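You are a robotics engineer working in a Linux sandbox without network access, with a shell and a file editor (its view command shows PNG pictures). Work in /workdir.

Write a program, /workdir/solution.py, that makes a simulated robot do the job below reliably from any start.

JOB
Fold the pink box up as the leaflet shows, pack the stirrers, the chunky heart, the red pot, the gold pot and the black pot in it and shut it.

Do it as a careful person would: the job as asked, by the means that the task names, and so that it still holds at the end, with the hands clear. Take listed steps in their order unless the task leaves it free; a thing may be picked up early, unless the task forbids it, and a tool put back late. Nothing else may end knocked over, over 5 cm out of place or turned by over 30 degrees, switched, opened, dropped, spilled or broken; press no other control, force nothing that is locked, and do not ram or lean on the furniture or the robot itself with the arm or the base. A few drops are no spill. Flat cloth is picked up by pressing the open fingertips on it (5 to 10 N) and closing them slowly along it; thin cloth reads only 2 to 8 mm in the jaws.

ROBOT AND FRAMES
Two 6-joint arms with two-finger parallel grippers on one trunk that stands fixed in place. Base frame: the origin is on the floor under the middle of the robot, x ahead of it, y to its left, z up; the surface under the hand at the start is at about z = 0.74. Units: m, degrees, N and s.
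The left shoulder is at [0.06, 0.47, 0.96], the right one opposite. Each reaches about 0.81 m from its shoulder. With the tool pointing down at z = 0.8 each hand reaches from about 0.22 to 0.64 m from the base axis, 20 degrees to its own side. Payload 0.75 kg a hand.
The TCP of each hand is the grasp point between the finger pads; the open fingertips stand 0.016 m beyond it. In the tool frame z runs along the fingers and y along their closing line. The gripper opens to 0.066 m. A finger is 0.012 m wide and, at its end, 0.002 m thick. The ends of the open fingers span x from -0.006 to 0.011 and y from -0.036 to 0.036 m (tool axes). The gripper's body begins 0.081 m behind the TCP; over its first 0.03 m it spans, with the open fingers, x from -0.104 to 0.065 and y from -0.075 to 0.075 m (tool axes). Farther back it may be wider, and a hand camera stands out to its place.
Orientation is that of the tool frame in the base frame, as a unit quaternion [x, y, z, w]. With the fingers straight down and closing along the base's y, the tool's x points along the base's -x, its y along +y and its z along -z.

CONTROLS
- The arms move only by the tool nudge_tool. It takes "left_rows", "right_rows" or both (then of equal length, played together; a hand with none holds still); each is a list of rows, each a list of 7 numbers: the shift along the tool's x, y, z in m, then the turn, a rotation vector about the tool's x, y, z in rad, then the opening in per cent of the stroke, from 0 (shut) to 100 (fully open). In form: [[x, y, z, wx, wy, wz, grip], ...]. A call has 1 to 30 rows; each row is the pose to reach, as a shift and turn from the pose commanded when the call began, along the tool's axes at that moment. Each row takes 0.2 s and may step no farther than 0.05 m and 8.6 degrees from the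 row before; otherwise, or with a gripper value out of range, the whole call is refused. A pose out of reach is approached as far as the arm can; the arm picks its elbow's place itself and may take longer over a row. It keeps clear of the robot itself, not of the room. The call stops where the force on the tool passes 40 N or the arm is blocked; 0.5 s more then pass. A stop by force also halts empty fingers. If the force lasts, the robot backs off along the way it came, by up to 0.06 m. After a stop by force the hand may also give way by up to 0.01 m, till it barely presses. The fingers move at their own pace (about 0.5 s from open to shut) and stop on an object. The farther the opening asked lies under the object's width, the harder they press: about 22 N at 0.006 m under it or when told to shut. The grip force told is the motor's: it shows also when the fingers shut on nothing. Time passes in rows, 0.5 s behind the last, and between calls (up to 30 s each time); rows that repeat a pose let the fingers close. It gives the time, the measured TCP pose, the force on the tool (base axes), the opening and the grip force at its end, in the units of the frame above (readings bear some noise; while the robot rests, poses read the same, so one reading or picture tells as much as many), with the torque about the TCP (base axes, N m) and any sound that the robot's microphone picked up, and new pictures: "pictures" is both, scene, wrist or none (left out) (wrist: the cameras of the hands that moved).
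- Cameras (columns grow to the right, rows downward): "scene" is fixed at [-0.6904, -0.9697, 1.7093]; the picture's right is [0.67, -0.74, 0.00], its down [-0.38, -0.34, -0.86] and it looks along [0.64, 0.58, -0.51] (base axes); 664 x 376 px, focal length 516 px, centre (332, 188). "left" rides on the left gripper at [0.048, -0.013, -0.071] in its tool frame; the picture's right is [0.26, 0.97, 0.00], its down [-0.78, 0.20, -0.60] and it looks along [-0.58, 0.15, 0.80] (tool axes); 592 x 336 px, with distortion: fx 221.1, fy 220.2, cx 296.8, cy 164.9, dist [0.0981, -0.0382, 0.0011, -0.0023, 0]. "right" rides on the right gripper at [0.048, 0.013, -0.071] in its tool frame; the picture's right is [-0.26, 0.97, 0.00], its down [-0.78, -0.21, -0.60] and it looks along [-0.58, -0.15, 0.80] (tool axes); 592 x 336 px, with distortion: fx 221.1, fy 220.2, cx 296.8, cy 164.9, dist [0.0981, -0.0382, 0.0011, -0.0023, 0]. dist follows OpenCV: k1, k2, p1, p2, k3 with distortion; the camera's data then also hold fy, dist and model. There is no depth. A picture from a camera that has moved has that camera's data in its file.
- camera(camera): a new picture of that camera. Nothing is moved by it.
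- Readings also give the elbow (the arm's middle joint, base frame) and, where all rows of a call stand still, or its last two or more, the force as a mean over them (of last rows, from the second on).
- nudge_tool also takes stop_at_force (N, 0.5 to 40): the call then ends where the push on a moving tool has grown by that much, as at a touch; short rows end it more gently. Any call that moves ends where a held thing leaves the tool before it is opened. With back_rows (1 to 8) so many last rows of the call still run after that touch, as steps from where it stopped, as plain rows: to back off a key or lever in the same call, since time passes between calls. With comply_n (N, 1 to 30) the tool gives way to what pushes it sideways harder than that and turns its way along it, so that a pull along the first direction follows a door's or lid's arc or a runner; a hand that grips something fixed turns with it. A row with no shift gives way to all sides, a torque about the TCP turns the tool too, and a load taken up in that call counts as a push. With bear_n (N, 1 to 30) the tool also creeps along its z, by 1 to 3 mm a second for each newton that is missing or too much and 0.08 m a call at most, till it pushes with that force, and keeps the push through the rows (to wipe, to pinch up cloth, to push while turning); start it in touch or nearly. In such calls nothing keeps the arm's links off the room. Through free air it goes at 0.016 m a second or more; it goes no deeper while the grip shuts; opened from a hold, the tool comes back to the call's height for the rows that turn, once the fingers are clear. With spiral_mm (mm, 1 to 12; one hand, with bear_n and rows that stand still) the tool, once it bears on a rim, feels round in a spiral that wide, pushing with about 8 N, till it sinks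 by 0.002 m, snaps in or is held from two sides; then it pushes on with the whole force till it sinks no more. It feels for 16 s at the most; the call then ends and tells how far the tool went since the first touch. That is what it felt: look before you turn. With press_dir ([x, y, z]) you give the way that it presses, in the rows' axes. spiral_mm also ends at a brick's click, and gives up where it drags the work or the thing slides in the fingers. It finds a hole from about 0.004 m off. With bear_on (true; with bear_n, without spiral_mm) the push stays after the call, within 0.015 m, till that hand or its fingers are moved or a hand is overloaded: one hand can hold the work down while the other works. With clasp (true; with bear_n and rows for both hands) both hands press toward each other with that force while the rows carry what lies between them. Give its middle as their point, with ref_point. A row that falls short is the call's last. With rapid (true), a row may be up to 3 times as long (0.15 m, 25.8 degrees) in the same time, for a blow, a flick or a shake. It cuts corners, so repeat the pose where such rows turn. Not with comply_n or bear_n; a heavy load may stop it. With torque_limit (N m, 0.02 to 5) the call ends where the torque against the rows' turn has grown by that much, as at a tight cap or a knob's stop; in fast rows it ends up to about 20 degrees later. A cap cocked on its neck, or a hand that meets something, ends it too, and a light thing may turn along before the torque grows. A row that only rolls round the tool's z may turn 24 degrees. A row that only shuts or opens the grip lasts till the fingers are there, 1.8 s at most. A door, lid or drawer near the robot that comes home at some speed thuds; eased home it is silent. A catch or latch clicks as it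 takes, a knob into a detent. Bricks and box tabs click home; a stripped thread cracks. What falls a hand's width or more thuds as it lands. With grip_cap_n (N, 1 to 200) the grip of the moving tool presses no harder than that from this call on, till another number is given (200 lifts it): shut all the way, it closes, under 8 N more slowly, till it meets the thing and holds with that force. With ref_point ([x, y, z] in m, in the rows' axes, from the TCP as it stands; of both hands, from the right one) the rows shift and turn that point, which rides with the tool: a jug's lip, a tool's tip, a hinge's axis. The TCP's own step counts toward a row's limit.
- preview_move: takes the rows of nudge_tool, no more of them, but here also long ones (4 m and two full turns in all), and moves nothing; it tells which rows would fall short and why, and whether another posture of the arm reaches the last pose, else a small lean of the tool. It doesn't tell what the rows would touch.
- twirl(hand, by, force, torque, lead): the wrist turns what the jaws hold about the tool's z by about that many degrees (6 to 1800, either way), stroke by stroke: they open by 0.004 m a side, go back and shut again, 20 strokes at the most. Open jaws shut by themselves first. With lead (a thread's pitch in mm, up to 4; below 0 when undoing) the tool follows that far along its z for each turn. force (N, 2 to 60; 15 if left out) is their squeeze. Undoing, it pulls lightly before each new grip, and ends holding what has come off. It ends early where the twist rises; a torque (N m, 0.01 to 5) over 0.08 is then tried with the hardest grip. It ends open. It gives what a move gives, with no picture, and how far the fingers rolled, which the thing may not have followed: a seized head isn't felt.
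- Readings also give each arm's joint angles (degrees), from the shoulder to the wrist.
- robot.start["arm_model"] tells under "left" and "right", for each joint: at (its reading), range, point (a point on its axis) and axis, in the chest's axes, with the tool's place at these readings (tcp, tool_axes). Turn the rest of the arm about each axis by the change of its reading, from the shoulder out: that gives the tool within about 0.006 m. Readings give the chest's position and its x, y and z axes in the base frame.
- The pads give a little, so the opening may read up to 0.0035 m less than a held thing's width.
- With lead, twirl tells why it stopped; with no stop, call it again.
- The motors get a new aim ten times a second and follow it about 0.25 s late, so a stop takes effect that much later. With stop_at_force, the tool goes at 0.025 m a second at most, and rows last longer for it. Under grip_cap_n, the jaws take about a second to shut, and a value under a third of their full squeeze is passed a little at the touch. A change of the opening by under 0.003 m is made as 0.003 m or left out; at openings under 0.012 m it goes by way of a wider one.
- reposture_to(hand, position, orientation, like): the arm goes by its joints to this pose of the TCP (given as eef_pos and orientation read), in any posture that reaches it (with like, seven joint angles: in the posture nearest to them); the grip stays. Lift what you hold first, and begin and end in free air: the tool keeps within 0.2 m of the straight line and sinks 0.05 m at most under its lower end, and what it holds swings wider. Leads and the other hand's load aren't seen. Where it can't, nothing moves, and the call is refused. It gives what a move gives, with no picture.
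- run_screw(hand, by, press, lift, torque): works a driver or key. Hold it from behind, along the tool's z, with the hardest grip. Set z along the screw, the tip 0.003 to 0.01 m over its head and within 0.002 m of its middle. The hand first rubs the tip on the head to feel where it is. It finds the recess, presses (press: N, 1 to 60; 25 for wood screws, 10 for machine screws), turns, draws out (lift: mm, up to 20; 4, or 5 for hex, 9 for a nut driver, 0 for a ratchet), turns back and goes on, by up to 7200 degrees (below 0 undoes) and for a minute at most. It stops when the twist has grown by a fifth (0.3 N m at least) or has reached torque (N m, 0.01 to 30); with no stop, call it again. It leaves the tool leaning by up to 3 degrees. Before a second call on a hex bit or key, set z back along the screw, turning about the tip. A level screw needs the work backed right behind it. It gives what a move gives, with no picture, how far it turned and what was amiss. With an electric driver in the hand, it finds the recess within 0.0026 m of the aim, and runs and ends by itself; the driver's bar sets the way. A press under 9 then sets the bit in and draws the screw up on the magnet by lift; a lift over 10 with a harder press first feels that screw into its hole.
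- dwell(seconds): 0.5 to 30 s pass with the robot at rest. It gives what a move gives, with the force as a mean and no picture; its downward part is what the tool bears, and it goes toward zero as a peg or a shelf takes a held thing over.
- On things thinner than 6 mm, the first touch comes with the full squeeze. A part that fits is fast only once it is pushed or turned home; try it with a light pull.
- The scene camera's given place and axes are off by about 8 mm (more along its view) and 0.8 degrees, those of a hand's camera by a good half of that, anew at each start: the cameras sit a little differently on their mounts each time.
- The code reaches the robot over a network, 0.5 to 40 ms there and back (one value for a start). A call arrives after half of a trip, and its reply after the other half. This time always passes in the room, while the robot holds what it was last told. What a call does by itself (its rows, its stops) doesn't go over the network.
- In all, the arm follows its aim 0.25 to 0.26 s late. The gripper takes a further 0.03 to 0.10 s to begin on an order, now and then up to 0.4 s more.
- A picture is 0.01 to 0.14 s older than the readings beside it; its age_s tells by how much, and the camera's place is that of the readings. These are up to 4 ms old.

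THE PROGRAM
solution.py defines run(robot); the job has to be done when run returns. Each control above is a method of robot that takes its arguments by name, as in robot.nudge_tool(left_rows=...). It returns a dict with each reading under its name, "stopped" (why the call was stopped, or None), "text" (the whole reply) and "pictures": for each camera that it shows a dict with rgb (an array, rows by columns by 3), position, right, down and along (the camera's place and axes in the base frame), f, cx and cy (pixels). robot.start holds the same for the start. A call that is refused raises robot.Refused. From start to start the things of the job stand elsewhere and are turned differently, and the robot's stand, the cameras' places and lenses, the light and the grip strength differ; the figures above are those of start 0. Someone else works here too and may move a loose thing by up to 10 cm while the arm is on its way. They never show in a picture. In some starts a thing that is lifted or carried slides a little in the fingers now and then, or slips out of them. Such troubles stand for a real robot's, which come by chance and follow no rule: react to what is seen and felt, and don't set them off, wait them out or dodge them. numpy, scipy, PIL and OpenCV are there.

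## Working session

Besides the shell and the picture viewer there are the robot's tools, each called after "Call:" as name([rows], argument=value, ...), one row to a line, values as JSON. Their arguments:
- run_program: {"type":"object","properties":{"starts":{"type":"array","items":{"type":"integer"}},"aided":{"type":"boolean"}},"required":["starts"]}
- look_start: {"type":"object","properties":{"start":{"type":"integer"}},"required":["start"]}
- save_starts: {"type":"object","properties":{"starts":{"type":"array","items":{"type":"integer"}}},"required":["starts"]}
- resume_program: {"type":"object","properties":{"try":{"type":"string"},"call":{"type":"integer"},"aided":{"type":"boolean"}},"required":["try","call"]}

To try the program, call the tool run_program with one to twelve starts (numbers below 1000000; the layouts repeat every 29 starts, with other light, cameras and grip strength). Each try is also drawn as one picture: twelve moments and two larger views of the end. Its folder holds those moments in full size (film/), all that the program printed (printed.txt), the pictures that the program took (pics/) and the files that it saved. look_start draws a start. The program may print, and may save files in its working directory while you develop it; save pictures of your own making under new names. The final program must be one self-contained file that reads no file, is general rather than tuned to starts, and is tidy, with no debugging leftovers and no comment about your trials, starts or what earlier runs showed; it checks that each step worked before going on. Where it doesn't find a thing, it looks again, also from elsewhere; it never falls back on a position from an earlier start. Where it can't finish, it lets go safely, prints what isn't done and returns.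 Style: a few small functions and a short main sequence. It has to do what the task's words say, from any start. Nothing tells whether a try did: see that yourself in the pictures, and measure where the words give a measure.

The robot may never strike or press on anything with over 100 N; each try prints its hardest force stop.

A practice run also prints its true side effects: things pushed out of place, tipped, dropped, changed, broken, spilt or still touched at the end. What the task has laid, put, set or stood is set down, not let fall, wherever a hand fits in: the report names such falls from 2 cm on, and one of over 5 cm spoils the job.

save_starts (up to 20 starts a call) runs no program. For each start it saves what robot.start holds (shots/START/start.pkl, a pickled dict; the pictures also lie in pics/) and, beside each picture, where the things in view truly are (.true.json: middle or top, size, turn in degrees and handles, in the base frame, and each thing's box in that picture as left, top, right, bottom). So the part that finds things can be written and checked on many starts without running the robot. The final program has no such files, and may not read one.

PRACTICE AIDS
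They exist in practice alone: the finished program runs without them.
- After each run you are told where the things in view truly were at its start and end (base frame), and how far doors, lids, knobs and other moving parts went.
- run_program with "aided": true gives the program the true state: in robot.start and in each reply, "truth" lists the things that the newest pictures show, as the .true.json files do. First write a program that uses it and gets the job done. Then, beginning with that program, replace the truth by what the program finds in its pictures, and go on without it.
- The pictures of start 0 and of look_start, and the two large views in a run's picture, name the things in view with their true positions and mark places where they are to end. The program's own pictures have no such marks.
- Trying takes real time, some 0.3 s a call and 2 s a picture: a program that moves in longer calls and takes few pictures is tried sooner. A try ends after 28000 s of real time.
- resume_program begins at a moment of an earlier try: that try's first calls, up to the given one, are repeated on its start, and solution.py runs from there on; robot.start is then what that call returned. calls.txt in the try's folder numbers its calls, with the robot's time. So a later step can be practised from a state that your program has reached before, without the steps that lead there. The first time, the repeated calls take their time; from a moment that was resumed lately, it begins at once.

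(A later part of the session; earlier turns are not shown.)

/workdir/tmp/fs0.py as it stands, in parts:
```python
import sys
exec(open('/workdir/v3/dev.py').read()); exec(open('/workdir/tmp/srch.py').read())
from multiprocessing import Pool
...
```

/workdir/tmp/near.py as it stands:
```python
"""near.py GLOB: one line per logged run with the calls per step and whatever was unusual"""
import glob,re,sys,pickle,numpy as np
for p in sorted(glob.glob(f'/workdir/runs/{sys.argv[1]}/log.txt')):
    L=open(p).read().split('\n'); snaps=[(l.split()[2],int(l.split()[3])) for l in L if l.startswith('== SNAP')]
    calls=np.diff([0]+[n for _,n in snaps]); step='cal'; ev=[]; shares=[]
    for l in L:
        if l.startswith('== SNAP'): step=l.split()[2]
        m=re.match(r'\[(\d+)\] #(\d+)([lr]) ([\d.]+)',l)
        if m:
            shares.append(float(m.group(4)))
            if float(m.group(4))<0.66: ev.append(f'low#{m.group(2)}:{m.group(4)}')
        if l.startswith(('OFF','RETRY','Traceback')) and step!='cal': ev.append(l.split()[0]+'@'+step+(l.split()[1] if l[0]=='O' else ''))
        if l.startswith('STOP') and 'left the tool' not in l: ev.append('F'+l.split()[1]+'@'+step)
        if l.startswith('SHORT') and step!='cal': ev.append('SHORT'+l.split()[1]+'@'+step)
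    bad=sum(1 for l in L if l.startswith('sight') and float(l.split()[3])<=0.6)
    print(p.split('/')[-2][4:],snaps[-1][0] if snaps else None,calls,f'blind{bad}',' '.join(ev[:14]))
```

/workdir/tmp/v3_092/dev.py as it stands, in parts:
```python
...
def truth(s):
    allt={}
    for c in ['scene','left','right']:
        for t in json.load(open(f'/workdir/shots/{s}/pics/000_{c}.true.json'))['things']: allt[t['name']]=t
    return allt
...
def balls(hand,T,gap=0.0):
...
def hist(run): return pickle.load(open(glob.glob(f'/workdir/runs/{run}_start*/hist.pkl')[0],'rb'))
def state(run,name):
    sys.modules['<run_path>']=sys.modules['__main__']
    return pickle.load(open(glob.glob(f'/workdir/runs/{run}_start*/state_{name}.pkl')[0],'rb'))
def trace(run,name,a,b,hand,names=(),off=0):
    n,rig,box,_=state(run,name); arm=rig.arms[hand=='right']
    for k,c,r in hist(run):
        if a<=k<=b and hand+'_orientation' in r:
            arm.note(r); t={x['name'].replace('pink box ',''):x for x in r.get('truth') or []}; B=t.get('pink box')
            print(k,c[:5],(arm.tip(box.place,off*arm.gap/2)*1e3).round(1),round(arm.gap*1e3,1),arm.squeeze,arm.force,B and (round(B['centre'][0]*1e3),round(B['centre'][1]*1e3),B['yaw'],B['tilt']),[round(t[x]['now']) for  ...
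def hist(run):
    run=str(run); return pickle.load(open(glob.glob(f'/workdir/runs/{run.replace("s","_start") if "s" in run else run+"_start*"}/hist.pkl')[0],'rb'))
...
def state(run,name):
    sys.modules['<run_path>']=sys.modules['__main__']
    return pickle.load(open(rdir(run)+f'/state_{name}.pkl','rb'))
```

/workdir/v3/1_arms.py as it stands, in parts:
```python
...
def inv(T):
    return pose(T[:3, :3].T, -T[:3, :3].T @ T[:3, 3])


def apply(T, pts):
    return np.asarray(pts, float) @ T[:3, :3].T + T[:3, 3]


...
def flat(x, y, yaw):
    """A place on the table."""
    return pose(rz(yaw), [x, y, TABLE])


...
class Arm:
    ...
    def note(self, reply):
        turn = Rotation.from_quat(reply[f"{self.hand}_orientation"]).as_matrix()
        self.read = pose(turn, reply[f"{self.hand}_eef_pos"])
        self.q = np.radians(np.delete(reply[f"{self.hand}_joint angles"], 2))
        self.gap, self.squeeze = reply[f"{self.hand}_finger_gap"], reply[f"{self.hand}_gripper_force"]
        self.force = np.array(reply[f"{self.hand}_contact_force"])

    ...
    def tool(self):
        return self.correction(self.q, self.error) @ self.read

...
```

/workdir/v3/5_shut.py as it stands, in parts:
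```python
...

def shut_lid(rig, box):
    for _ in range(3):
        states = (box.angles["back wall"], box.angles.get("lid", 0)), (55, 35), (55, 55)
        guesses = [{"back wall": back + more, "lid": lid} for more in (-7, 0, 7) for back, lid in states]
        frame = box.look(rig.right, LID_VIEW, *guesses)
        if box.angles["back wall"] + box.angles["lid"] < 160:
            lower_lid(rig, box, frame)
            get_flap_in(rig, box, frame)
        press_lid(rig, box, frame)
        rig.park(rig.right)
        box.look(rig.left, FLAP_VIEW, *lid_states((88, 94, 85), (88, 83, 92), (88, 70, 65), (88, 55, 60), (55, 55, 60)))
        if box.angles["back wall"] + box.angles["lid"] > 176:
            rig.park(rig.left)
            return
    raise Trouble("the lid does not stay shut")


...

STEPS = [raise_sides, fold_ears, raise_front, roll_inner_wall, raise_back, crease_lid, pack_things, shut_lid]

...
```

Call:
run_program(starts=[51,52,53,54,55,56,57,58,59,60], aided=true)

```text
start 51: the program ran to its end; ended at 1493 s after 723 calls; force stops 0; side effects: none; picture: runs/099_start51/film.png
truly, at the start (base frame, m): pink box middle [0.432, -0.062, 0.741], turned -177.0 degrees; stirrers middle [0.599, 0.216, 0.748], turned 51.0 degrees; pink box inside top [0.432, -0.064, 0.743], turned -177.0 degrees; chunky heart middle [0.286, 0.36, 0.749], turned -172.0 degrees; red pot middle [0.298, 0.287, 0.755], turned 29.0 degrees; gold pot middle [0.418, 0.201, 0.755], turned 38.0 degrees; black pot middle [0.494, 0.382, 0.755], turned -77.0 degrees; pink box right side middle [0.31, -0.069, 0.741], turned to 0.0 degrees (shut 90.0, open 0.0); pink box right front ear middle [0.304, 0.043, 0.741], turned to -0.0 degrees (shut 90.0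, open 0.0); pink box front wall middle [0.425, 0.05, 0.741], turned to -0.0 degrees (shut 90.0, open 0.0); pink box wall top middle [0.424, 0.079, 0.741], turned to -0.0 degrees (shut 90.0, open 0.0); pink box inner wall middle [0.422, 0.107, 0.741], turned to -0.0 degrees (shut 90.0, open 0.0); pink box right back ear middle [0.316, -0.18, 0.741], turned to 0.0 degrees (shut 90.0, open 0.0); pink box back wall middle [0.438, -0.174, 0.741], turned to -0.0 degrees (shut 90.0, open 0.0); pink box left side middle [0.554, -0.055, 0.741], turned to 0.0 degrees (shut 90.0, open 0.0); pink box left front ear middle [0.547, 0.057, 0.741], turned to -0.0 degrees (shut 90.0, open 0.0)
truly, at the end (base frame, m): pink box back wall middle [0.373, -0.154, 0.767], turned to 87.7 degrees (shut 90.0, open 0.0); pink box lid middle [0.373, -0.074, 0.789], turned to 94.6 degrees (shut 90.0, open 0.0); pink box wall top middle [0.373, 0.017, 0.793], turned to 88.7 degrees (shut 90.0, open 0.0); pink box right lid wing middle [0.282, -0.071, 0.769], turned to 92.8 degrees (shut 90.0, open 0.0); pink box right side middle [0.276, -0.067, 0.767], turned to 89.7 degrees (shut 90.0, open 0.0); pink box front wall middle [0.373, 0.02, 0.767], turned to 89.4 degrees (shut 90.0, open 0.0); pink box inner wall middle [0.373, 0.013, 0.768], turned to 90.5 degrees (shut 90.0, open 0.0); pink box left side middle [0.469, -0.067, 0.767], turned to 89.7 degrees (shut 90.0, open 0.0)
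truly, parts that move: pink box right side turns from 90 (shut) to 0 (open) degrees: 0 at the start, 0 to 129.1 on the way, 89.7 at the end; pink box right front ear turns from 90 (shut) to 0 (open) degrees: -0 at the start, -0.5 to 147.1 on the way, 89.6 at the end; pink box front wall turns from 90 (shut) to 0 (open) degrees: -0 at the start, -1.9 to 90.8 on the way, 89.4 at the end; pink box wall top turns from 90 (shut) to 0 (open) degrees: -0 at the start, -0.1 to 92.7 on the way, 88.7 at the end; pink box inner wall turns from 90 (shut) to 0 (open) degrees: -0 at the start, -0.9 to 110 on the way, 90.5 at the end; pink box right back ear turns from 90 (shut) to 0 (open) degrees: 0 at the start, 0 to 148.5 on the way, 89.5 at the end; pink box back wall turns from 90 (shut) to 0 (open) degrees: -0 at the start, -0.4 to 90.5 on the way, 87.7 at the end; pink box left side turns from 90 (shut) to 0 (open) degrees: 0 at the start, 0 to 141.8 on the way, 89.7 at the end
ended

start 52: the program ran to its end; ended at 1478 s after 717 calls; force stops 0; side effects: none; picture: runs/099_start52/film.png
truly, at the start (base frame, m): pink box middle [0.323, -0.031, 0.741], turned -162.0 degrees; stirrers middle [0.295, 0.382, 0.748], turned 143.0 degrees; pink box inside top [0.323, -0.033, 0.743], turned -162.0 degrees; chunky heart middle [0.417, 0.205, 0.749], turned 7.0 degrees; red pot middle [0.348, 0.23, 0.755], turned 169.0 degrees; gold pot middle [0.281, 0.216, 0.755], turned 59.0 degrees; black pot middle [0.509, 0.165, 0.755], turned 74.0 degrees; pink box left side middle [0.439, 0.007, 0.741], turned to 0.0 degrees (shut 90.0, open 0.0); pink box front wall middle [0.288, 0.076, 0.741], turned to -0.0 degrees (shut 90.0, open 0.0); pink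 box wall top middle [0.279, 0.103, 0.741], turned to -0.0 degrees (shut 90.0, open 0.0); pink box left front ear middle [0.404, 0.114, 0.741], turned to -0.0 degrees (shut 90.0, open 0.0); pink box back wall middle [0.358, -0.138, 0.741], turned to -0.0 degrees (shut 90.0, open 0.0); pink box left back ear middle [0.473, -0.1, 0.741], turned to 0.0 degrees (shut 90.0, open 0.0); pink box right side middle [0.207, -0.069, 0.741], turned to 0.0 degrees (shut 90.0, open 0.0); pink box inner wall middle [0.271, 0.13, 0.741], turned to -0.0 degrees (shut 90.0, open 0.0); pink box right front ear middle [0.172, 0.038, 0.741], turned to -0.0 degrees (shut 90.0, open 0.0)
truly, at the end (base frame, m): pink box back wall middle [0.371, -0.154, 0.767], turned to 87.7 degrees (shut 90.0, open 0.0); pink box wall top middle [0.371, 0.017, 0.793], turned to 90.3 degrees (shut 90.0, open 0.0); pink box lid middle [0.371, -0.073, 0.789], turned to 94.6 degrees (shut 90.0, open 0.0); pink box right lid wing middle [0.28, -0.071, 0.769], turned to 91.5 degrees (shut 90.0, open 0.0); pink box front wall middle [0.371, 0.021, 0.767], turned to 89.5 degrees (shut 90.0, open 0.0); pink box right side middle [0.275, -0.066, 0.767], turned to 89.7 degrees (shut 90.0, open 0.0); pink box inner wall middle [0.371, 0.014, 0.767], turned to 90.1 degrees (shut 90.0, open 0.0); pink box left side middle [0.468, -0.066, 0.767], turned to 89.7 degrees (shut 90.0, open 0.0)
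truly, parts that move: pink box left side turns from 90 (shut) to 0 (open) degrees: 0 at the start, 0 to 144.3 on the way, 89.7 at the end; pink box front wall turns from 90 (shut) to 0 (open) degrees: -0 at the start, -2.3 to 90.9 on the way, 89.5 at the end; pink box wall top turns from 90 (shut) to 0 (open) degrees: -0 at the start, -0.1 to 92.8 on the way, 90.3 at the end; pink box left front ear turns from 90 (shut) to 0 (open) degrees: -0 at the start, -22.7 to 147.5 on the way, 89.6 at the end; pink box back wall turns from 90 (shut) to 0 (open) degrees: -0 at the start, -0.7 to 90.5 on the way, 87.7 at the end; pink box left back ear turns from 90 (shut) to 0 (open) degrees: 0 at the start, -22.6 to 143.9 on the way, 89.5 at the end; pink box right side turns from 90 (shut) to 0 (open) degrees: 0 at the start, 0 to 126.3 on the way, 89.7 at the end; pink box inner wall turns from 90 (shut) to 0 (open) degrees: -0 at the start, -0.8 to 109.9 on the way, 90.1 at the end
ended

start 53: the program ran to its end; ended at 1525 s after 768 calls; force stops 0; side effects: none; picture: runs/099_start53/film.png
truly, at the start (base frame, m): pink box middle [0.445, -0.126, 0.741], turned 177.0 degrees; stirrers middle [0.348, 0.21, 0.748], turned 32.0 degrees; pink box inside top [0.445, -0.128, 0.743], turned 177.0 degrees; chunky heart middle [0.381, 0.343, 0.749], turned -120.0 degrees; red pot middle [0.495, 0.247, 0.755], turned -8.0 degrees; black pot middle [0.467, 0.134, 0.755], turned -113.0 degrees; pink box right side middle [0.323, -0.12, 0.741], turned to 0.0 degrees (shut 90.0, open 0.0); pink box right front ear middle [0.329, -0.008, 0.741], turned to -0.0 degrees (shut 90.0, open 0.0); pink box front wall middle [0.451, -0.014, 0.741], turned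 to -0.0 degrees (shut 90.0, open 0.0); pink box wall top middle [0.452, 0.015, 0.741], turned to -0.0 degrees (shut 90.0, open 0.0); pink box right back ear middle [0.318, -0.232, 0.741], turned to 0.0 degrees (shut 90.0, open 0.0); pink box inner wall middle [0.453, 0.044, 0.741], turned to -0.0 degrees (shut 90.0, open 0.0); pink box back wall middle [0.44, -0.238, 0.741], turned to -0.0 degrees (shut 90.0, open 0.0); pink box left side middle [0.567, -0.132, 0.741], turned to 0.0 degrees (shut 90.0, open 0.0); pink box left front ear middle [0.573, -0.019, 0.741], turned to -0.0 degrees (shut 90.0, open 0.0); pink box right lid wing middle [0.323, -0.343, 0.741], turned to 0.0 degrees (shut 90.0, open 0.0)
truly, at the end (base frame, m): pink box back wall middle [0.371, -0.159, 0.767], turned to 87.7 degrees (shut 90.0, open 0.0); pink box lid middle [0.372, -0.078, 0.789], turned to 94.7 degrees (shut 90.0, open 0.0); pink box wall top middle [0.373, 0.013, 0.793], turned to 88.3 degrees (shut 90.0, open 0.0); pink box right lid wing middle [0.281, -0.074, 0.769], turned to 92.6 degrees (shut 90.0, open 0.0); pink box right side middle [0.275, -0.069, 0.767], turned to 89.7 degrees (shut 90.0, open 0.0); pink box front wall middle [0.373, 0.016, 0.767], turned to 89.4 degrees (shut 90.0, open 0.0); pink box inner wall middle [0.373, 0.009, 0.768], turned to 90.9 degrees (shut 90.0, open 0.0); pink box left side middle [0.469, -0.072, 0.767], turned to 89.7 degrees (shut 90.0, open 0.0)
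truly, parts that move: pink box right side turns from 90 (shut) to 0 (open) degrees: 0 at the start, 0 to 124.1 on the way, 89.7 at the end; pink box right front ear turns from 90 (shut) to 0 (open) degrees: -0 at the start, -0.1 to 147.7 on the way, 89.6 at the end; pink box front wall turns from 90 (shut) to 0 (open) degrees: -0 at the start, -1.5 to 90.8 on the way, 89.4 at the end; pink box wall top turns from 90 (shut) to 0 (open) degrees: -0 at the start, -0.1 to 91.3 on the way, 88.3 at the end; pink box right back ear turns from 90 (shut) to 0 (open) degrees: 0 at the start, 0 to 148.2 on the way, 89.5 at the end; pink box inner wall turns from 90 (shut) to 0 (open) degrees: -0 at the start, -1.4 to 110.4 on the way, 90.9 at the end; pink box back wall turns from 90 (shut) to 0 (open) degrees: -0 at the start, -0.9 to 90.5 on the way, 87.7 at the end; pink box left side turns from 90 (shut) to 0 (open) degrees: 0 at the start, 0 to 142.2 on the way, 89.7 at the end
ended

start 54: the program ran to its end; ended at 1497 s after 749 calls; force stops 0; side effects: none; picture: runs/099_start54/film.png
truly, at the start (base frame, m): pink box middle [0.377, -0.043, 0.741], turned -170.0 degrees; stirrers middle [0.579, 0.313, 0.748], turned -80.0 degrees; pink box inside top [0.378, -0.045, 0.743], turned -170.0 degrees; chunky heart middle [0.443, 0.277, 0.749], turned -122.0 degrees; red pot middle [0.353, 0.252, 0.755], turned -69.0 degrees; gold pot middle [0.283, 0.216, 0.755], turned -89.0 degrees; black pot middle [0.57, 0.146, 0.755], turned -161.0 degrees; pink box right side middle [0.257, -0.065, 0.741], turned to 0.0 degrees (shut 90.0, open 0.0); pink box right front ear middle [0.237, 0.046, 0.741], turned to -0.0 degrees (shut 90.0, open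 0.0); pink box front wall middle [0.357, 0.067, 0.741], turned to -0.0 degrees (shut 90.0, open 0.0); pink box wall top middle [0.352, 0.096, 0.741], turned to -0.0 degrees (shut 90.0, open 0.0); pink box inner wall middle [0.347, 0.124, 0.741], turned to -0.0 degrees (shut 90.0, open 0.0); pink box right back ear middle [0.277, -0.175, 0.741], turned to 0.0 degrees (shut 90.0, open 0.0); pink box back wall middle [0.397, -0.154, 0.741], turned to -0.0 degrees (shut 90.0, open 0.0); pink box left side middle [0.498, -0.021, 0.741], turned to 0.0 degrees (shut 90.0, open 0.0); pink box left front ear middle [0.477, 0.089, 0.741], turned to -0.0 degrees (shut 90.0, open 0.0)
truly, at the end (base frame, m): pink box back wall middle [0.376, -0.151, 0.767], turned to 87.7 degrees (shut 90.0, open 0.0); pink box lid middle [0.377, -0.071, 0.789], turned to 94.6 degrees (shut 90.0, open 0.0); pink box wall top middle [0.377, 0.02, 0.793], turned to 90.4 degrees (shut 90.0, open 0.0); pink box right lid wing middle [0.286, -0.067, 0.769], turned to 94.2 degrees (shut 90.0, open 0.0); pink box right side middle [0.28, -0.063, 0.767], turned to 89.7 degrees (shut 90.0, open 0.0); pink box front wall middle [0.378, 0.023, 0.767], turned to 89.5 degrees (shut 90.0, open 0.0); pink box inner wall middle [0.377, 0.016, 0.767], turned to 89.2 degrees (shut 90.0, open 0.0); pink box left side middle [0.473, -0.065, 0.767], turned to 89.7 degrees (shut 90.0, open 0.0)
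truly, parts that move: pink box right side turns from 90 (shut) to 0 (open) degrees: 0 at the start, 0 to 128.5 on the way, 89.7 at the end; pink box right front ear turns from 90 (shut) to 0 (open) degrees: -0 at the start, -0.2 to 148 on the way, 89.6 at the end; pink box front wall turns from 90 (shut) to 0 (open) degrees: -0 at the start, -1.1 to 91.7 on the way, 89.5 at the end; pink box wall top turns from 90 (shut) to 0 (open) degrees: -0 at the start, -0.1 to 93.6 on the way, 90.4 at the end; pink box inner wall turns from 90 (shut) to 0 (open) degrees: -0 at the start, -0.8 to 109.8 on the way, 89.2 at the end; pink box right back ear turns from 90 (shut) to 0 (open) degrees: 0 at the start, 0 to 148 on the way, 89.5 at the end; pink box back wall turns from 90 (shut) to 0 (open) degrees: -0 at the start, -0.6 to 90.5 on the way, 87.7 at the end; pink box left side turns from 90 (shut) to 0 (open) degrees: 0 at the start, 0 to 142.4 on the way, 89.7 at the end
ended

start 55: the program ran to its end; ended at 1467 s after 724 calls; force stops 0; side effects: none; picture: runs/099_start55/film.png
truly, at the start (base frame, m): pink box middle [0.392, -0.074, 0.741], turned -164.0 degrees; stirrers middle [0.555, 0.223, 0.748], turned -125.0 degrees; pink box inside top [0.393, -0.075, 0.743], turned -164.0 degrees; chunky heart middle [0.59, 0.353, 0.749], turned 159.0 degrees; red pot middle [0.455, 0.277, 0.755], turned 61.0 degrees; gold pot middle [0.353, 0.39, 0.755], turned -25.0 degrees; black pot middle [0.3, 0.181, 0.755], turned 94.0 degrees; pink box front wall middle [0.362, 0.034, 0.741], turned to -0.0 degrees (shut 90.0, open 0.0); pink box wall top middle [0.354, 0.062, 0.741], turned to -0.0 degrees (shut 90.0, open 0.0); pink box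 inner wall middle [0.346, 0.089, 0.741], turned to -0.0 degrees (shut 90.0, open 0.0); pink box right front ear middle [0.244, 0.001, 0.741], turned to -0.0 degrees (shut 90.0, open 0.0); pink box right side middle [0.275, -0.107, 0.741], turned to 0.0 degrees (shut 90.0, open 0.0); pink box left front ear middle [0.479, 0.068, 0.741], turned to -0.0 degrees (shut 90.0, open 0.0); pink box left side middle [0.51, -0.04, 0.741], turned to 0.0 degrees (shut 90.0, open 0.0); pink box back wall middle [0.423, -0.182, 0.741], turned to -0.0 degrees (shut 90.0, open 0.0); pink box right back ear middle [0.306, -0.215, 0.741], turned to 0.0 degrees (shut 90.0, open 0.0)
truly, at the end (base frame, m): pink box back wall middle [0.372, -0.15, 0.767], turned to 87.7 degrees (shut 90.0, open 0.0); pink box wall top middle [0.373, 0.021, 0.793], turned to 89.8 degrees (shut 90.0, open 0.0); pink box lid middle [0.372, -0.07, 0.789], turned to 94.6 degrees (shut 90.0, open 0.0); pink box right lid wing middle [0.281, -0.067, 0.769], turned to 91.4 degrees (shut 90.0, open 0.0); pink box front wall middle [0.373, 0.024, 0.767], turned to 89.5 degrees (shut 90.0, open 0.0); pink box right side middle [0.276, -0.063, 0.767], turned to 89.7 degrees (shut 90.0, open 0.0); pink box inner wall middle [0.373, 0.017, 0.767], turned to 90.6 degrees (shut 90.0, open 0.0); pink box left side middle [0.469, -0.063, 0.767], turned to 89.7 degrees (shut 90.0, open 0.0)
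truly, parts that move: pink box front wall turns from 90 (shut) to 0 (open) degrees: -0 at the start, -1.3 to 90.6 on the way, 89.5 at the end; pink box wall top turns from 90 (shut) to 0 (open) degrees: -0 at the start, -0.1 to 92.6 on the way, 89.8 at the end; pink box inner wall turns from 90 (shut) to 0 (open) degrees: -0 at the start, -0 to 110.1 on the way, 90.6 at the end; pink box right front ear turns from 90 (shut) to 0 (open) degrees: -0 at the start, -1 to 147.3 on the way, 89.6 at the end; pink box right side turns from 90 (shut) to 0 (open) degrees: 0 at the start, 0 to 128.5 on the way, 89.7 at the end; pink box left front ear turns from 90 (shut) to 0 (open) degrees: -0 at the start, -24.5 to 146.1 on the way, 89.6 at the end; pink box left side turns from 90 (shut) to 0 (open) degrees: 0 at the start, 0 to 145 on the way, 89.7 at the end; pink box back wall turns from 90 (shut) to 0 (open) degrees: -0 at the start, -0.8 to 90.5 on the way, 87.7 at the end
ended

start 56: the program ran to its end; ended at 1424 s after 695 calls; force stops 0; side effects: none; picture: runs/099_start56/film.png
truly, at the start (base frame, m): pink box middle [0.392, -0.148, 0.741], turned 147.0 degrees; stirrers middle [0.327, 0.296, 0.748], turned -102.0 degrees; pink box inside top [0.391, -0.149, 0.743], turned 147.0 degrees; chunky heart middle [0.308, 0.107, 0.749], turned 110.0 degrees; red pot middle [0.441, 0.251, 0.755], turned -84.0 degrees; gold pot middle [0.506, 0.173, 0.755], turned -167.0 degrees; black pot middle [0.389, 0.181, 0.755], turned 131.0 degrees; pink box right side middle [0.29, -0.081, 0.741], turned to 0.0 degrees (shut 90.0, open 0.0); pink box right front ear middle [0.351, 0.013, 0.741], turned to -0.0 degrees (shut 90.0, open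 0.0); pink box front wall middle [0.454, -0.054, 0.741], turned to -0.0 degrees (shut 90.0, open 0.0); pink box wall top middle [0.469, -0.029, 0.741], turned to -0.0 degrees (shut 90.0, open 0.0); pink box inner wall middle [0.485, -0.006, 0.741], turned to -0.0 degrees (shut 90.0, open 0.0); pink box right back ear middle [0.229, -0.174, 0.741], turned to 0.0 degrees (shut 90.0, open 0.0); pink box back wall middle [0.331, -0.242, 0.741], turned to -0.0 degrees (shut 90.0, open 0.0); pink box left side middle [0.494, -0.214, 0.741], turned to 0.0 degrees (shut 90.0, open 0.0); pink box left front ear middle [0.556, -0.12, 0.741], turned to -0.0 degrees (shut 90.0, open 0.0)
truly, at the end (base frame, m): pink box back wall middle [0.376, -0.158, 0.767], turned to 87.7 degrees (shut 90.0, open 0.0); pink box lid middle [0.375, -0.077, 0.789], turned to 94.6 degrees (shut 90.0, open 0.0); pink box wall top middle [0.375, 0.014, 0.793], turned to 88.9 degrees (shut 90.0, open 0.0); pink box right lid wing middle [0.283, -0.075, 0.769], turned to 88.0 degrees (shut 90.0, open 0.0); pink box right side middle [0.279, -0.07, 0.767], turned to 89.6 degrees (shut 90.0, open 0.0); pink box front wall middle [0.375, 0.017, 0.767], turned to 89.4 degrees (shut 90.0, open 0.0); pink box inner wall middle [0.375, 0.01, 0.768], turned to 90.3 degrees (shut 90.0, open 0.0); pink box lid flap middle [0.375, 0.005, 0.765], turned to 85.1 degrees (shut 90.0, open 0.0); pink box left side middle [0.472, -0.07, 0.767], turned to 89.7 degrees (shut 90.0, open 0.0)
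truly, parts that move: pink box right side turns from 90 (shut) to 0 (open) degrees: 0 at the start, 0 to 129.6 on the way, 89.6 at the end; pink box right front ear turns from 90 (shut) to 0 (open) degrees: -0 at the start, -0.1 to 148 on the way, 89.6 at the end; pink box front wall turns from 90 (shut) to 0 (open) degrees: -0 at the start, -1.3 to 91 on the way, 89.4 at the end; pink box wall top turns from 90 (shut) to 0 (open) degrees: -0 at the start, -0.1 to 92.2 on the way, 88.9 at the end; pink box inner wall turns from 90 (shut) to 0 (open) degrees: -0 at the start, -1.3 to 109.7 on the way, 90.3 at the end; pink box right back ear turns from 90 (shut) to 0 (open) degrees: 0 at the start, 0 to 148 on the way, 89.5 at the end; pink box back wall turns from 90 (shut) to 0 (open) degrees: -0 at the start, -0.7 to 90.5 on the way, 87.7 at the end; pink box left side turns from 90 (shut) to 0 (open) degrees: 0 at the start, 0 to 140.3 on the way, 89.7 at the end
ended

start 57: the program ran to its end; ended at 1458 s after 720 calls; force stops 0; side effects: none; picture: runs/099_start57/film.png
truly, at the start (base frame, m): pink box middle [0.439, -0.119, 0.741], turned -170.0 degrees; stirrers middle [0.624, 0.24, 0.748], turned -56.0 degrees; pink box inside top [0.439, -0.121, 0.743], turned -170.0 degrees; chunky heart middle [0.537, 0.171, 0.749], turned 75.0 degrees; red pot middle [0.303, 0.234, 0.755], turned -9.0 degrees; gold pot middle [0.391, 0.181, 0.755], turned -136.0 degrees; black pot middle [0.487, 0.267, 0.755], turned -178.0 degrees; pink box right front ear middle [0.3, -0.029, 0.741], turned to -0.0 degrees (shut 90.0, open 0.0); pink box right side middle [0.318, -0.14, 0.741], turned to 0.0 degrees (shut 90.0, open 0.0);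 pink box front wall middle [0.42, -0.009, 0.741], turned to -0.0 degrees (shut 90.0, open 0.0); pink box wall top middle [0.415, 0.02, 0.741], turned to -0.0 degrees (shut 90.0, open 0.0); pink box inner wall middle [0.41, 0.048, 0.741], turned to -0.0 degrees (shut 90.0, open 0.0); pink box right back ear middle [0.337, -0.25, 0.741], turned to 0.0 degrees (shut 90.0, open 0.0); pink box back wall middle [0.457, -0.23, 0.741], turned to -0.0 degrees (shut 90.0, open 0.0); pink box left front ear middle [0.54, 0.012, 0.741], turned to -0.0 degrees (shut 90.0, open 0.0); pink box left side middle [0.559, -0.099, 0.741], turned to 0.0 degrees (shut 90.0, open 0.0)
truly, at the end (base frame, m): pink box middle [0.382, -0.071, 0.741], turned 180.0 degrees; pink box back wall middle [0.382, -0.159, 0.767], turned to 87.7 degrees (shut 90.0, open 0.0); pink box lid middle [0.382, -0.078, 0.789], turned to 94.6 degrees (shut 90.0, open 0.0); pink box right lid wing middle [0.291, -0.075, 0.769], turned to 92.1 degrees (shut 90.0, open 0.0); pink box wall top middle [0.383, 0.013, 0.793], turned to 89.0 degrees (shut 90.0, open 0.0); pink box right side middle [0.286, -0.07, 0.767], turned to 89.7 degrees (shut 90.0, open 0.0); pink box front wall middle [0.383, 0.016, 0.767], turned to 89.4 degrees (shut 90.0, open 0.0); pink box inner wall middle [0.383, 0.009, 0.768], turned to 90.3 degrees (shut 90.0, open 0.0); pink box left side middle [0.479, -0.072, 0.767], turned to 89.7 degrees (shut 90.0, open 0.0)
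truly, parts that move: pink box right front ear turns from 90 (shut) to 0 (open) degrees: -0 at the start, -1.3 to 147.2 on the way, 89.6 at the end; pink box right side turns from 90 (shut) to 0 (open) degrees: 0 at the start, 0 to 130 on the way, 89.7 at the end; pink box front wall turns from 90 (shut) to 0 (open) degrees: -0 at the start, -1.5 to 90.7 on the way, 89.4 at the end; pink box wall top turns from 90 (shut) to 0 (open) degrees: -0 at the start, -0.1 to 92.6 on the way, 89 at the end; pink box inner wall turns from 90 (shut) to 0 (open) degrees: -0 at the start, -1.1 to 110.1 on the way, 90.3 at the end; pink box right back ear turns from 90 (shut) to 0 (open) degrees: 0 at the start, -1.3 to 148.4 on the way, 89.5 at the end; pink box back wall turns from 90 (shut) to 0 (open) degrees: -0 at the start, -0.9 to 90.5 on the way, 87.7 at the end; pink box left front ear turns from 90 (shut) to 0 (open) degrees: -0 at the start, -16.7 to 146.3 on the way, 89.6 at the end
ended

start 58: the program ran to its end; ended at 1495 s after 732 calls; force stops 0; side effects: none; picture: runs/099_start58/film.png
truly, at the start (base frame, m): pink box middle [0.397, -0.073, 0.741], turned 157.0 degrees; stirrers middle [0.317, 0.344, 0.748], turned 62.0 degrees; pink box inside top [0.396, -0.075, 0.743], turned 157.0 degrees; chunky heart middle [0.49, 0.286, 0.749], turned -163.0 degrees; red pot middle [0.423, 0.166, 0.755], turned -16.0 degrees; gold pot middle [0.32, 0.154, 0.755], turned 100.0 degrees; black pot middle [0.397, 0.247, 0.755], turned -106.0 degrees; pink box right side middle [0.285, -0.025, 0.741], turned to 0.0 degrees (shut 90.0, open 0.0); pink box right front ear middle [0.33, 0.079, 0.741], turned to -0.0 degrees (shut 90.0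, open 0.0); pink box front wall middle [0.442, 0.03, 0.741], turned to -0.0 degrees (shut 90.0, open 0.0); pink box wall top middle [0.453, 0.056, 0.741], turned to -0.0 degrees (shut 90.0, open 0.0); pink box inner wall middle [0.464, 0.082, 0.741], turned to -0.0 degrees (shut 90.0, open 0.0); pink box right back ear middle [0.241, -0.127, 0.741], turned to 0.0 degrees (shut 90.0, open 0.0); pink box back wall middle [0.352, -0.176, 0.741], turned to -0.0 degrees (shut 90.0, open 0.0); pink box left side middle [0.509, -0.122, 0.741], turned to 0.0 degrees (shut 90.0, open 0.0); pink box left front ear middle [0.554, -0.018, 0.741], turned to -0.0 degrees (shut 90.0, open 0.0)
truly, at the end (base frame, m): pink box back wall middle [0.377, -0.153, 0.767], turned to 87.7 degrees (shut 90.0, open 0.0); pink box lid middle [0.376, -0.073, 0.789], turned to 94.6 degrees (shut 90.0, open 0.0); pink box wall top middle [0.376, 0.018, 0.793], turned to 90.4 degrees (shut 90.0, open 0.0); pink box right lid wing middle [0.284, -0.071, 0.769], turned to 90.6 degrees (shut 90.0, open 0.0); pink box right side middle [0.279, -0.066, 0.767], turned to 89.7 degrees (shut 90.0, open 0.0); pink box front wall middle [0.376, 0.021, 0.767], turned to 89.5 degrees (shut 90.0, open 0.0); pink box inner wall middle [0.376, 0.014, 0.767], turned to 89.1 degrees (shut 90.0, open 0.0); pink box lid flap middle [0.376, 0.01, 0.765], turned to 84.7 degrees (shut 90.0, open 0.0); pink box left side middle [0.473, -0.065, 0.767], turned to 89.7 degrees (shut 90.0, open 0.0); box leaflet middle [0.682, -0.137, 0.873], turned -94.0 degrees
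truly, parts that move: pink box right side turns from 90 (shut) to 0 (open) degrees: 0 at the start, 0 to 130.7 on the way, 89.7 at the end; pink box right front ear turns from 90 (shut) to 0 (open) degrees: -0 at the start, -0.6 to 147.2 on the way, 89.6 at the end; pink box front wall turns from 90 (shut) to 0 (open) degrees: -0 at the start, -1.5 to 90.7 on the way, 89.5 at the end; pink box wall top turns from 90 (shut) to 0 (open) degrees: -0 at the start, -0.1 to 94 on the way, 90.4 at the end; pink box inner wall turns from 90 (shut) to 0 (open) degrees: -0 at the start, -1.2 to 109.4 on the way, 89.1 at the end; pink box right back ear turns from 90 (shut) to 0 (open) degrees: 0 at the start, 0 to 148.1 on the way, 89.5 at the end; pink box back wall turns from 90 (shut) to 0 (open) degrees: -0 at the start, -0.5 to 90.5 on the way, 87.7 at the end; pink box left side turns from 90 (shut) to 0 (open) degrees: 0 at the start, 0 to 141.8 on the way, 89.7 at the end
ended

start 59: the program ran to its end; ended at 1436 s after 708 calls; force stops 0; side effects: none; picture: runs/099_start59/film.png
truly, at the start (base frame, m): pink box middle [0.335, -0.096, 0.741], turned -162.0 degrees; stirrers middle [0.511, 0.105, 0.748], turned -38.0 degrees; pink box inside top [0.336, -0.098, 0.743], turned -162.0 degrees; chunky heart middle [0.314, 0.184, 0.749], turned 116.0 degrees; red pot middle [0.533, 0.252, 0.755], turned -40.0 degrees; gold pot middle [0.433, 0.301, 0.755], turned 124.0 degrees; black pot middle [0.435, 0.368, 0.755], turned -47.0 degrees; pink box front wall middle [0.301, 0.011, 0.741], turned to -0.0 degrees (shut 90.0, open 0.0); pink box wall top middle [0.292, 0.038, 0.741], turned to -0.0 degrees (shut 90.0, open 0.0);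 pink box inner wall middle [0.283, 0.065, 0.741], turned to -0.0 degrees (shut 90.0, open 0.0); pink box right side middle [0.219, -0.134, 0.741], turned to 0.0 degrees (shut 90.0, open 0.0); pink box left front ear middle [0.417, 0.049, 0.741], turned to -0.0 degrees (shut 90.0, open 0.0); pink box left side middle [0.452, -0.058, 0.741], turned to 0.0 degrees (shut 90.0, open 0.0); pink box back wall middle [0.37, -0.203, 0.741], turned to -0.0 degrees (shut 90.0, open 0.0); pink box right back ear middle [0.254, -0.24, 0.741], turned to 0.0 degrees (shut 90.0, open 0.0); pink box left back ear middle [0.486, -0.165, 0.741], turned to 0.0 degrees (shut 90.0, open 0.0)
truly, at the end (base frame, m): pink box back wall middle [0.375, -0.15, 0.767], turned to 87.7 degrees (shut 90.0, open 0.0); pink box lid middle [0.375, -0.07, 0.789], turned to 94.6 degrees (shut 90.0, open 0.0); pink box wall top middle [0.375, 0.021, 0.793], turned to 89.6 degrees (shut 90.0, open 0.0); pink box right lid wing middle [0.283, -0.067, 0.769], turned to 91.1 degrees (shut 90.0, open 0.0); pink box right side middle [0.278, -0.063, 0.767], turned to 89.7 degrees (shut 90.0, open 0.0); pink box front wall middle [0.375, 0.024, 0.767], turned to 89.4 degrees (shut 90.0, open 0.0); pink box inner wall middle [0.375, 0.017, 0.767], turned to 89.7 degrees (shut 90.0, open 0.0); pink box left side middle [0.472, -0.062, 0.767], turned to 89.7 degrees (shut 90.0, open 0.0)
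truly, parts that move: pink box front wall turns from 90 (shut) to 0 (open) degrees: -0 at the start, -1.1 to 92.3 on the way, 89.4 at the end; pink box wall top turns from 90 (shut) to 0 (open) degrees: -0 at the start, -0.1 to 92.6 on the way, 89.6 at the end; pink box inner wall turns from 90 (shut) to 0 (open) degrees: -0 at the start, -1.4 to 109.8 on the way, 89.7 at the end; pink box right side turns from 90 (shut) to 0 (open) degrees: 0 at the start, 0 to 132 on the way, 89.7 at the end; pink box left front ear turns from 90 (shut) to 0 (open) degrees: -0 at the start, -14.6 to 146.7 on the way, 89.6 at the end; pink box left side turns from 90 (shut) to 0 (open) degrees: 0 at the start, 0 to 141.1 on the way, 89.7 at the end; pink box back wall turns from 90 (shut) to 0 (open) degrees: -0 at the start, -0.1 to 90.5 on the way, 87.7 at the end; pink box right back ear turns from 90 (shut) to 0 (open) degrees: 0 at the start, 0 to 148.3 on the way, 89.5 at the end
ended

start 60: the program ran to its end; ended at 1520 s after 749 calls; force stops 1, the hardest at 40 N; side effects: none; picture: runs/099_start60/film.png
truly, at the start (base frame, m): pink box middle [0.379, -0.1, 0.741], turned 153.0 degrees; stirrers middle [0.325, 0.311, 0.748], turned -90.0 degrees; pink box inside top [0.379, -0.102, 0.743], turned 153.0 degrees; chunky heart middle [0.402, 0.305, 0.749], turned -86.0 degrees; red pot middle [0.394, 0.149, 0.755], turned -108.0 degrees; gold pot middle [0.52, 0.116, 0.755], turned 116.0 degrees; black pot middle [0.525, 0.27, 0.755], turned 175.0 degrees; pink box right side middle [0.27, -0.046, 0.741], turned to 0.0 degrees (shut 90.0, open 0.0); pink box back wall middle [0.329, -0.201, 0.741], turned to -0.0 degrees (shut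 90.0, open 0.0); pink box front wall middle [0.43, 0.0, 0.741], turned to -0.0 degrees (shut 90.0, open 0.0); pink box right back ear middle [0.22, -0.146, 0.741], turned to 0.0 degrees (shut 90.0, open 0.0); pink box right front ear middle [0.321, 0.055, 0.741], turned to -0.0 degrees (shut 90.0, open 0.0); pink box wall top middle [0.443, 0.026, 0.741], turned to -0.0 degrees (shut 90.0, open 0.0); pink box left side middle [0.488, -0.155, 0.741], turned to 0.0 degrees (shut 90.0, open 0.0); pink box inner wall middle [0.455, 0.051, 0.741], turned to -0.0 degrees (shut 90.0, open 0.0); pink box left back ear middle [0.438, -0.255, 0.741], turned to 0.0 degrees (shut 90.0, open 0.0)
truly, at the end (base frame, m): pink box back wall middle [0.38, -0.159, 0.767], turned to 87.7 degrees (shut 90.0, open 0.0); pink box lid middle [0.381, -0.078, 0.789], turned to 94.6 degrees (shut 90.0, open 0.0); pink box wall top middle [0.381, 0.012, 0.793], turned to 88.7 degrees (shut 90.0, open 0.0); pink box right lid wing middle [0.289, -0.075, 0.769], turned to 91.4 degrees (shut 90.0, open 0.0); pink box right side middle [0.284, -0.071, 0.767], turned to 89.7 degrees (shut 90.0, open 0.0); pink box front wall middle [0.381, 0.016, 0.767], turned to 89.4 degrees (shut 90.0, open 0.0); pink box inner wall middle [0.381, 0.009, 0.768], turned to 90.7 degrees (shut 90.0, open 0.0); pink box left side middle [0.477, -0.072, 0.767], turned to 89.7 degrees (shut 90.0, open 0.0); box leaflet middle [0.677, -0.13, 0.873], turned -84.0 degrees
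truly, parts that move: pink box right side turns from 90 (shut) to 0 (open) degrees: 0 at the start, 0 to 131.5 on the way, 89.7 at the end; pink box back wall turns from 90 (shut) to 0 (open) degrees: -0 at the start, -0.7 to 90.5 on the way, 87.7 at the end; pink box front wall turns from 90 (shut) to 0 (open) degrees: -0 at the start, -1.5 to 90.6 on the way, 89.4 at the end; pink box right back ear turns from 90 (shut) to 0 (open) degrees: 0 at the start, -0.1 to 148.2 on the way, 89.5 at the end; pink box right front ear turns from 90 (shut) to 0 (open) degrees: -0 at the start, -0 to 147.6 on the way, 89.6 at the end; pink box wall top turns from 90 (shut) to 0 (open) degrees: -0 at the start, -0.2 to 92.1 on the way, 88.7 at the end; pink box left side turns from 90 (shut) to 0 (open) degrees: 0 at the start, 0 to 144.5 on the way, 89.7 at the end; pink box inner wall turns from 90 (shut) to 0 (open) degrees: -0 at the start, -1.2 to 109.7 on the way, 90.7 at the end
ended
```

```bash
cd /workdir; python3 tmp/near.py '099*'; python3 - <<'EOF'
import glob,pickle,numpy as np
# how far the five things and the leaflet moved before packing, and where the five lay when last seen
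exec(open('/workdir/v3/dev.py').read())
names=['stirrers','chunky heart','red pot','gold pot','black pot']
for d in sorted(glob.glob('runs/099*')):
    run='099s'+d.split('start')[1]; H=hist(run); n0=state(run,'pack_things')[0]; n1,rig,box,T=state(run,'shut_lid')
    first={};mv={}
    for k,c,r in H:
        for t in r.get('truth') or []:
            if t['name'] in names and k<n0 or t['name']=='box leaflet':
                first.setdefault(t['name'],np.array(t['centre'])); mv[t['name']]=round(np.linalg.norm(t['centre']-first[t['name']])*1e3)
    B=T['pink box']; F=flat(*B['centre'][:2],np.radians(B['yaw']))
    print(run,{k[:7]:v for k,v in mv.items() if v},' '.join(f"{(apply(inv(F),T[n]['centre'])*1e3).round().astype(int).tolist()}t{T[n]['tilt']}".replace(' ','') for n in names))
EOF
grep -B4 -A3 "^STOP.*limit" runs/099_start60/log.txt | cut -c1-110
```

```text
start51 end [ 28 162  64  35  55  43 192 109  35] blind0 
start52 end [ 28 162  64  35  55  42 179 117  35] blind0 
start53 end [ 28 191  64  35  84  42 175 114  35] blind0 
start54 end [ 28 165  64  35  59  42 213 108  35] blind0 
start55 end [ 28 164  64  35  55  42 192 109  35] blind0 
start56 end [ 28 133  64  35  56  42 188 114  35] blind0 
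start57 end [ 28 163  64  35  55  42 192 106  35] blind0 
start58 end [ 28 177  64  35  72  42 177 102  35] blind0 
start59 end [ 28 158  64  35  55  42 184 107  35] blind0 
start60 end [ 28 166  64  51  55  42 194 114  35] blind0 F104@raise_sides
099s51 {} [53,-7,11]t0 [-42,40,12]t0 [14,52,18]t0 [-40,-42,18]t0 [7,-4,18]t0
099s52 {} [53,2,11]t0 [-57,31,12]t0 [11,52,18]t0 [-43,-39,18]t0 [6,-4,18]t0
099s53 {} [52,-9,11]t0 [-50,27,12]t0 [16,47,18]t0 [-41,-42,18]t0 [6,-3,18]t0
099s54 {} [54,-4,11]t0 [-57,30,12]t0 [12,47,18]t0 [-42,-46,18]t0 [4,-4,18]t0
099s55 {} [53,-6,11]t0 [-58,37,12]t0 [15,49,18]t0 [-42,-44,18]t0 [3,-5,18]t0
099s56 {} [56,-8,11]t0 [-42,39,12]t0 [18,50,18]t0 [-38,-40,18]t0 [6,-4,18]t0
099s57 {} [54,-4,11]t0 [-41,33,12]t0 [12,47,18]t0 [-41,-45,18]t0 [4,-3,18]t0
099s58 {'box lea': 2} [52,-10,11]t0 [-43,37,12]t0 [16,47,18]t0 [-42,-40,18]t0 [5,-5,18]t0
099s59 {} [51,-8,11]t0 [-45,35,12]t0 [14,45,18]t0 [-41,-43,18]t0 [4,-7,18]t0
099s60 {} [53,-6,11]t0 [-57,30,12]t0 [12,50,18]t0 [-41,-44,18]t0 [2,-4,18]t0
[89] #5r 0.83 [ 395 -193  179] [-6  2  0] 
[91] #6r 0.87 [ 395 -192  179] [-6  3  0] RS:1/0
[96]    seat floor 2.4 gap 57.2/59.3 0.0  
[103]    stroke 44 3.6 RS=51 
STOP 104 stopped in row 2 (right hand): the force on the tool passed its limit at 40 N (the reading
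[110] #7r 0.87 [ 400 -190  179] [-7  3  1] RS:26/26
[115]    seat floor 1.7 gap 54.4/54.8 0.0  
[122]    stroke 44 4.6 RS=74 
```

```bash
cd /workdir && python3 - <<'EOF'
exec(open('/workdir/v3/dev.py').read())
for run,a,b in(('099s60',97,104),('097s37',58,65)):
    print(run,[(k,r['right_contact_force'],round(r['right_finger_gap']*1e3,1)) for k,c,r in hist(run) if a<=k<=b and 'right_contact_force' in r])
H=hist('099s58'); last=None
for k,c,r in H:
    for t in r.get('truth') or []:
        if t['name']=='box leaflet':
            now=(t['centre'],t['yaw'],t['tilt'])
            if now!=last: print(k,now,'before',lk if last else None)
            last,lk=now,k
EOF
grep SNAP runs/099_start58/log.txt | tr '\n' ' '; ./roll.sh '099_start53' roll_inner_wall raise_back 60 | cut -c1-120
```

```text
099s60 [(97, [-5.9, -3.9, 28.7], 56.8), (98, [-11.9, -9.4, 28.0], 56.0), (99, [-13.7, -9.5, 25.9], 55.2), (100, [-11.6, -8.2, 23.0], 54.8), (101, [-15.0, -9.5, 24.5], 54.0), (102, [-13.8, -8.9, 26.3], 52.4), (103, [-10.6, -6.6, 25.2], 52.4), (104, [2.6, 2.8, -1.2], 53.6)]
097s37 [(58, [3.9, 1.3, 20.0], 50.8), (59, [8.0, 5.7, 17.1], 49.1), (60, [9.3, 4.5, 18.5], 47.6), (61, [2.1, -2.8, 29.2], 46.6), (62, [3.5, -1.5, 29.2], 44.4), (63, [-5.3, -16.4, 35.5], 42.8), (64, [-4.1, -13.7, 35.3], 42.8), (65, [-1.3, -0.6, 5.1], 52.0)]
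10 ([0.68, -0.137, 0.873], -94.0, 0) before None
92 ([0.682, -0.137, 0.873], -94.0, 0) before 11
== SNAP raise_sides 28 == SNAP fold_ears 205 == SNAP raise_front 269 == SNAP roll_inner_wall 304 == SNAP raise_back 376 == SNAP crease_lid 418 == SNAP pack_things 595 == SNAP shut_lid 697 == SNAP end 732 --- 099_start53
== SNAP roll_inner_wall 318
[320] #26r 0.83 [364 -198 181] [3 3 0] 
[328] #27r 0.80 [389 -73 180] [2 4 0] 
[335] #28l 0.86 [390 -74 180] [2 2 1] RS:86/86
[340] roll (-14, 94) [-19 94] 0.0598 0.0 [-9.8 10.2 1.2] FW=73 IW=2 WT=14 
[343] roll (33, 76) [31 79] 0.0598 0.1 [-10.1 12.2 5.8] FW=91 IW=12 LFE=94 RFE=96 WT=40 
[345] roll (34, 50) [30 46] 0.0455 1.6 [-3.5 5.9 8.7] FW=87 IW=37 LFE=92 LS=88 RFE=91 WT=78 
[347] roll (33, 33) [29 21] 0.0409 1.4 [-5.2 5 5.2] IW=63 RS=89 WT=86 
[350] roll (15, 13) [19 10] 0.02 11.2 [-12.1 14.8 3.9] IW=84 WT=82 
[352] pinched 0.0083 [-0.0658 -0.0815 0.0105] FW=90 IW=110 WT=70 
[357] loose FW90 WT70 IW109 LS88 RS88 t 0 L [-68 -83 13] 12.9 0.1 R [80.5 -80.2 64 ] 4.7
[360] pressed FW90 WT70 IW109 LS88 RS88 t 3 L [-69 -83 13] 12.9 0.0 R [85.7 -68.8 39.7] 21.5
[363] loose FW90 WT70 IW108 LS88 RS88 t 2 L [-69 -83 12] 11.3 5.7 R [78.9 -88.7 66.1] 3.5
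[366] pressed FW90 WT69 IW106 LS88 RS88 t 0 L [-68 -84 13] 13.3 3.3 R [80.7 -83.9 54 ] 24.5
[370] open FW90 WT69 IW109 LS88 RS88 t 0 L [-70 -83 14] 13.8 0.1 R [81.5 -82.5 54.1] 27.7
[372] loose FW90 WT70 IW106 LS88 RS88 t 0 L [-70 -83 14] 12.6 3.2 R [82.3 -86.1 59.6] -4.4
[375] pressed FW90 WT69 IW108 LS88 RS88 t 0 L [-69 -82 14] 12.6 2.3 R [81.7 -81.6 51.2] 24.3
[381] open FW90 WT69 IW110 LS88 RS88 t 0 L [-68 -81 14] 13.8 0.1 R [84.5 -81.1 50.9] 23.5
s383 [386] loose FW90 WT70 IW106 LS88 RS88 t 0 L [-71 -82 16] 12.6 1.2 R [81.7 -80.2 59.5] -0.8
[389] pressed FW90 WT69 IW107 LS88 RS88 t 0 L [-71 -83 14] 12.4 1.3 R [79.8 -81.6 57.2] 27.5
HEARD 393 click, click
[393] open FW91 WT89 IW90 LS89 RS89 t 0 L [-71 -83 14] 14.5 0.2 R [80.2 -77.5 54.9] 25.8
[395] free FW91 WT91 IW88 LS89 RS89 t 0 L [-72 -83 16] 20.5 0.0 R [80.1 -77.1 54.6] 33.7
[402] #29r 0.69 [388 -73 181] [11 6 1] RS:78/89 LS:99/89 WT:93/91 FW:87/89 IW:87/88
== SNAP raise_back 402
```

```bash
cd /workdir && python3 - <<'EOF'
exec(open('/workdir/v3/dev.py').read())
H=hist('099s58')
print(next(t for k,c,r in H for t in r.get('truth') or [] if t['name']=='box leaflet'))
n,rig,box,_=state('099s58','raise_sides')
out=[]
for k,c,r in H:
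    if 11<=k<=92 and c!='camera':
        for a in rig.arms:
            if a.hand+'_orientation' in r:
                a.note(r); P=balls(a.hand,a.tool(),a.gap)
                i=np.argmax(P[:,0]+P[:,3])
                if P[i,0]+P[i,3]>0.56: out.append(f"{k}{a.hand[0]}:{((P[i,:3]+[P[i,3],0,0])*1e3).round().astype(int).tolist()}".replace(' ',''))
print(' '.join(out))
import collections
L=[]
for s in range(29):
    t=truth(s)
    if 'box leaflet' in t: L.append((s,t['box leaflet']['centre'][:2],t['box leaflet']['yaw']))
print(L)
EOF
grep "#" runs/099_start58/log.txt | head -9 | cut -c1-100
```

```text
{'name': 'box leaflet', 'centre': [0.68, -0.137, 0.873], 'size': [0.42, 0.193, 0.265], 'yaw': -94.0, 'tilt': 0, 'foot_top_z': [0.74, 1.005]}

[(15, [0.615, -0.063], -90.0)]
[30] #0r 0.82 [395 -73 156] [-2 -1  0] RS:1/0
[47] #1r 0.82 [396 -72 156] [-2 -1 -1] RS:27/26
[64] #2r 0.83 [401 -71 156] [-2 -1  0] RS:45/45
[79] #3r 0.84 [407 -67 155] [-2 -1  0] RS:77/77
[81] #4r 0.83 [407 -67 155] [-2 -1  0] 
[89] #5r 0.85 [ 348 -197  181] [-2 -1 -1] 
[91] #6r 0.86 [ 348 -197  181] [-2  0 -1] LS:0/0
[106] #7r 0.86 [ 347 -197  180] [-3  0  0] LS:13/12
[123] #8r 0.86 [ 345 -196  179] [-2  0 -1] LS:36/36
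```

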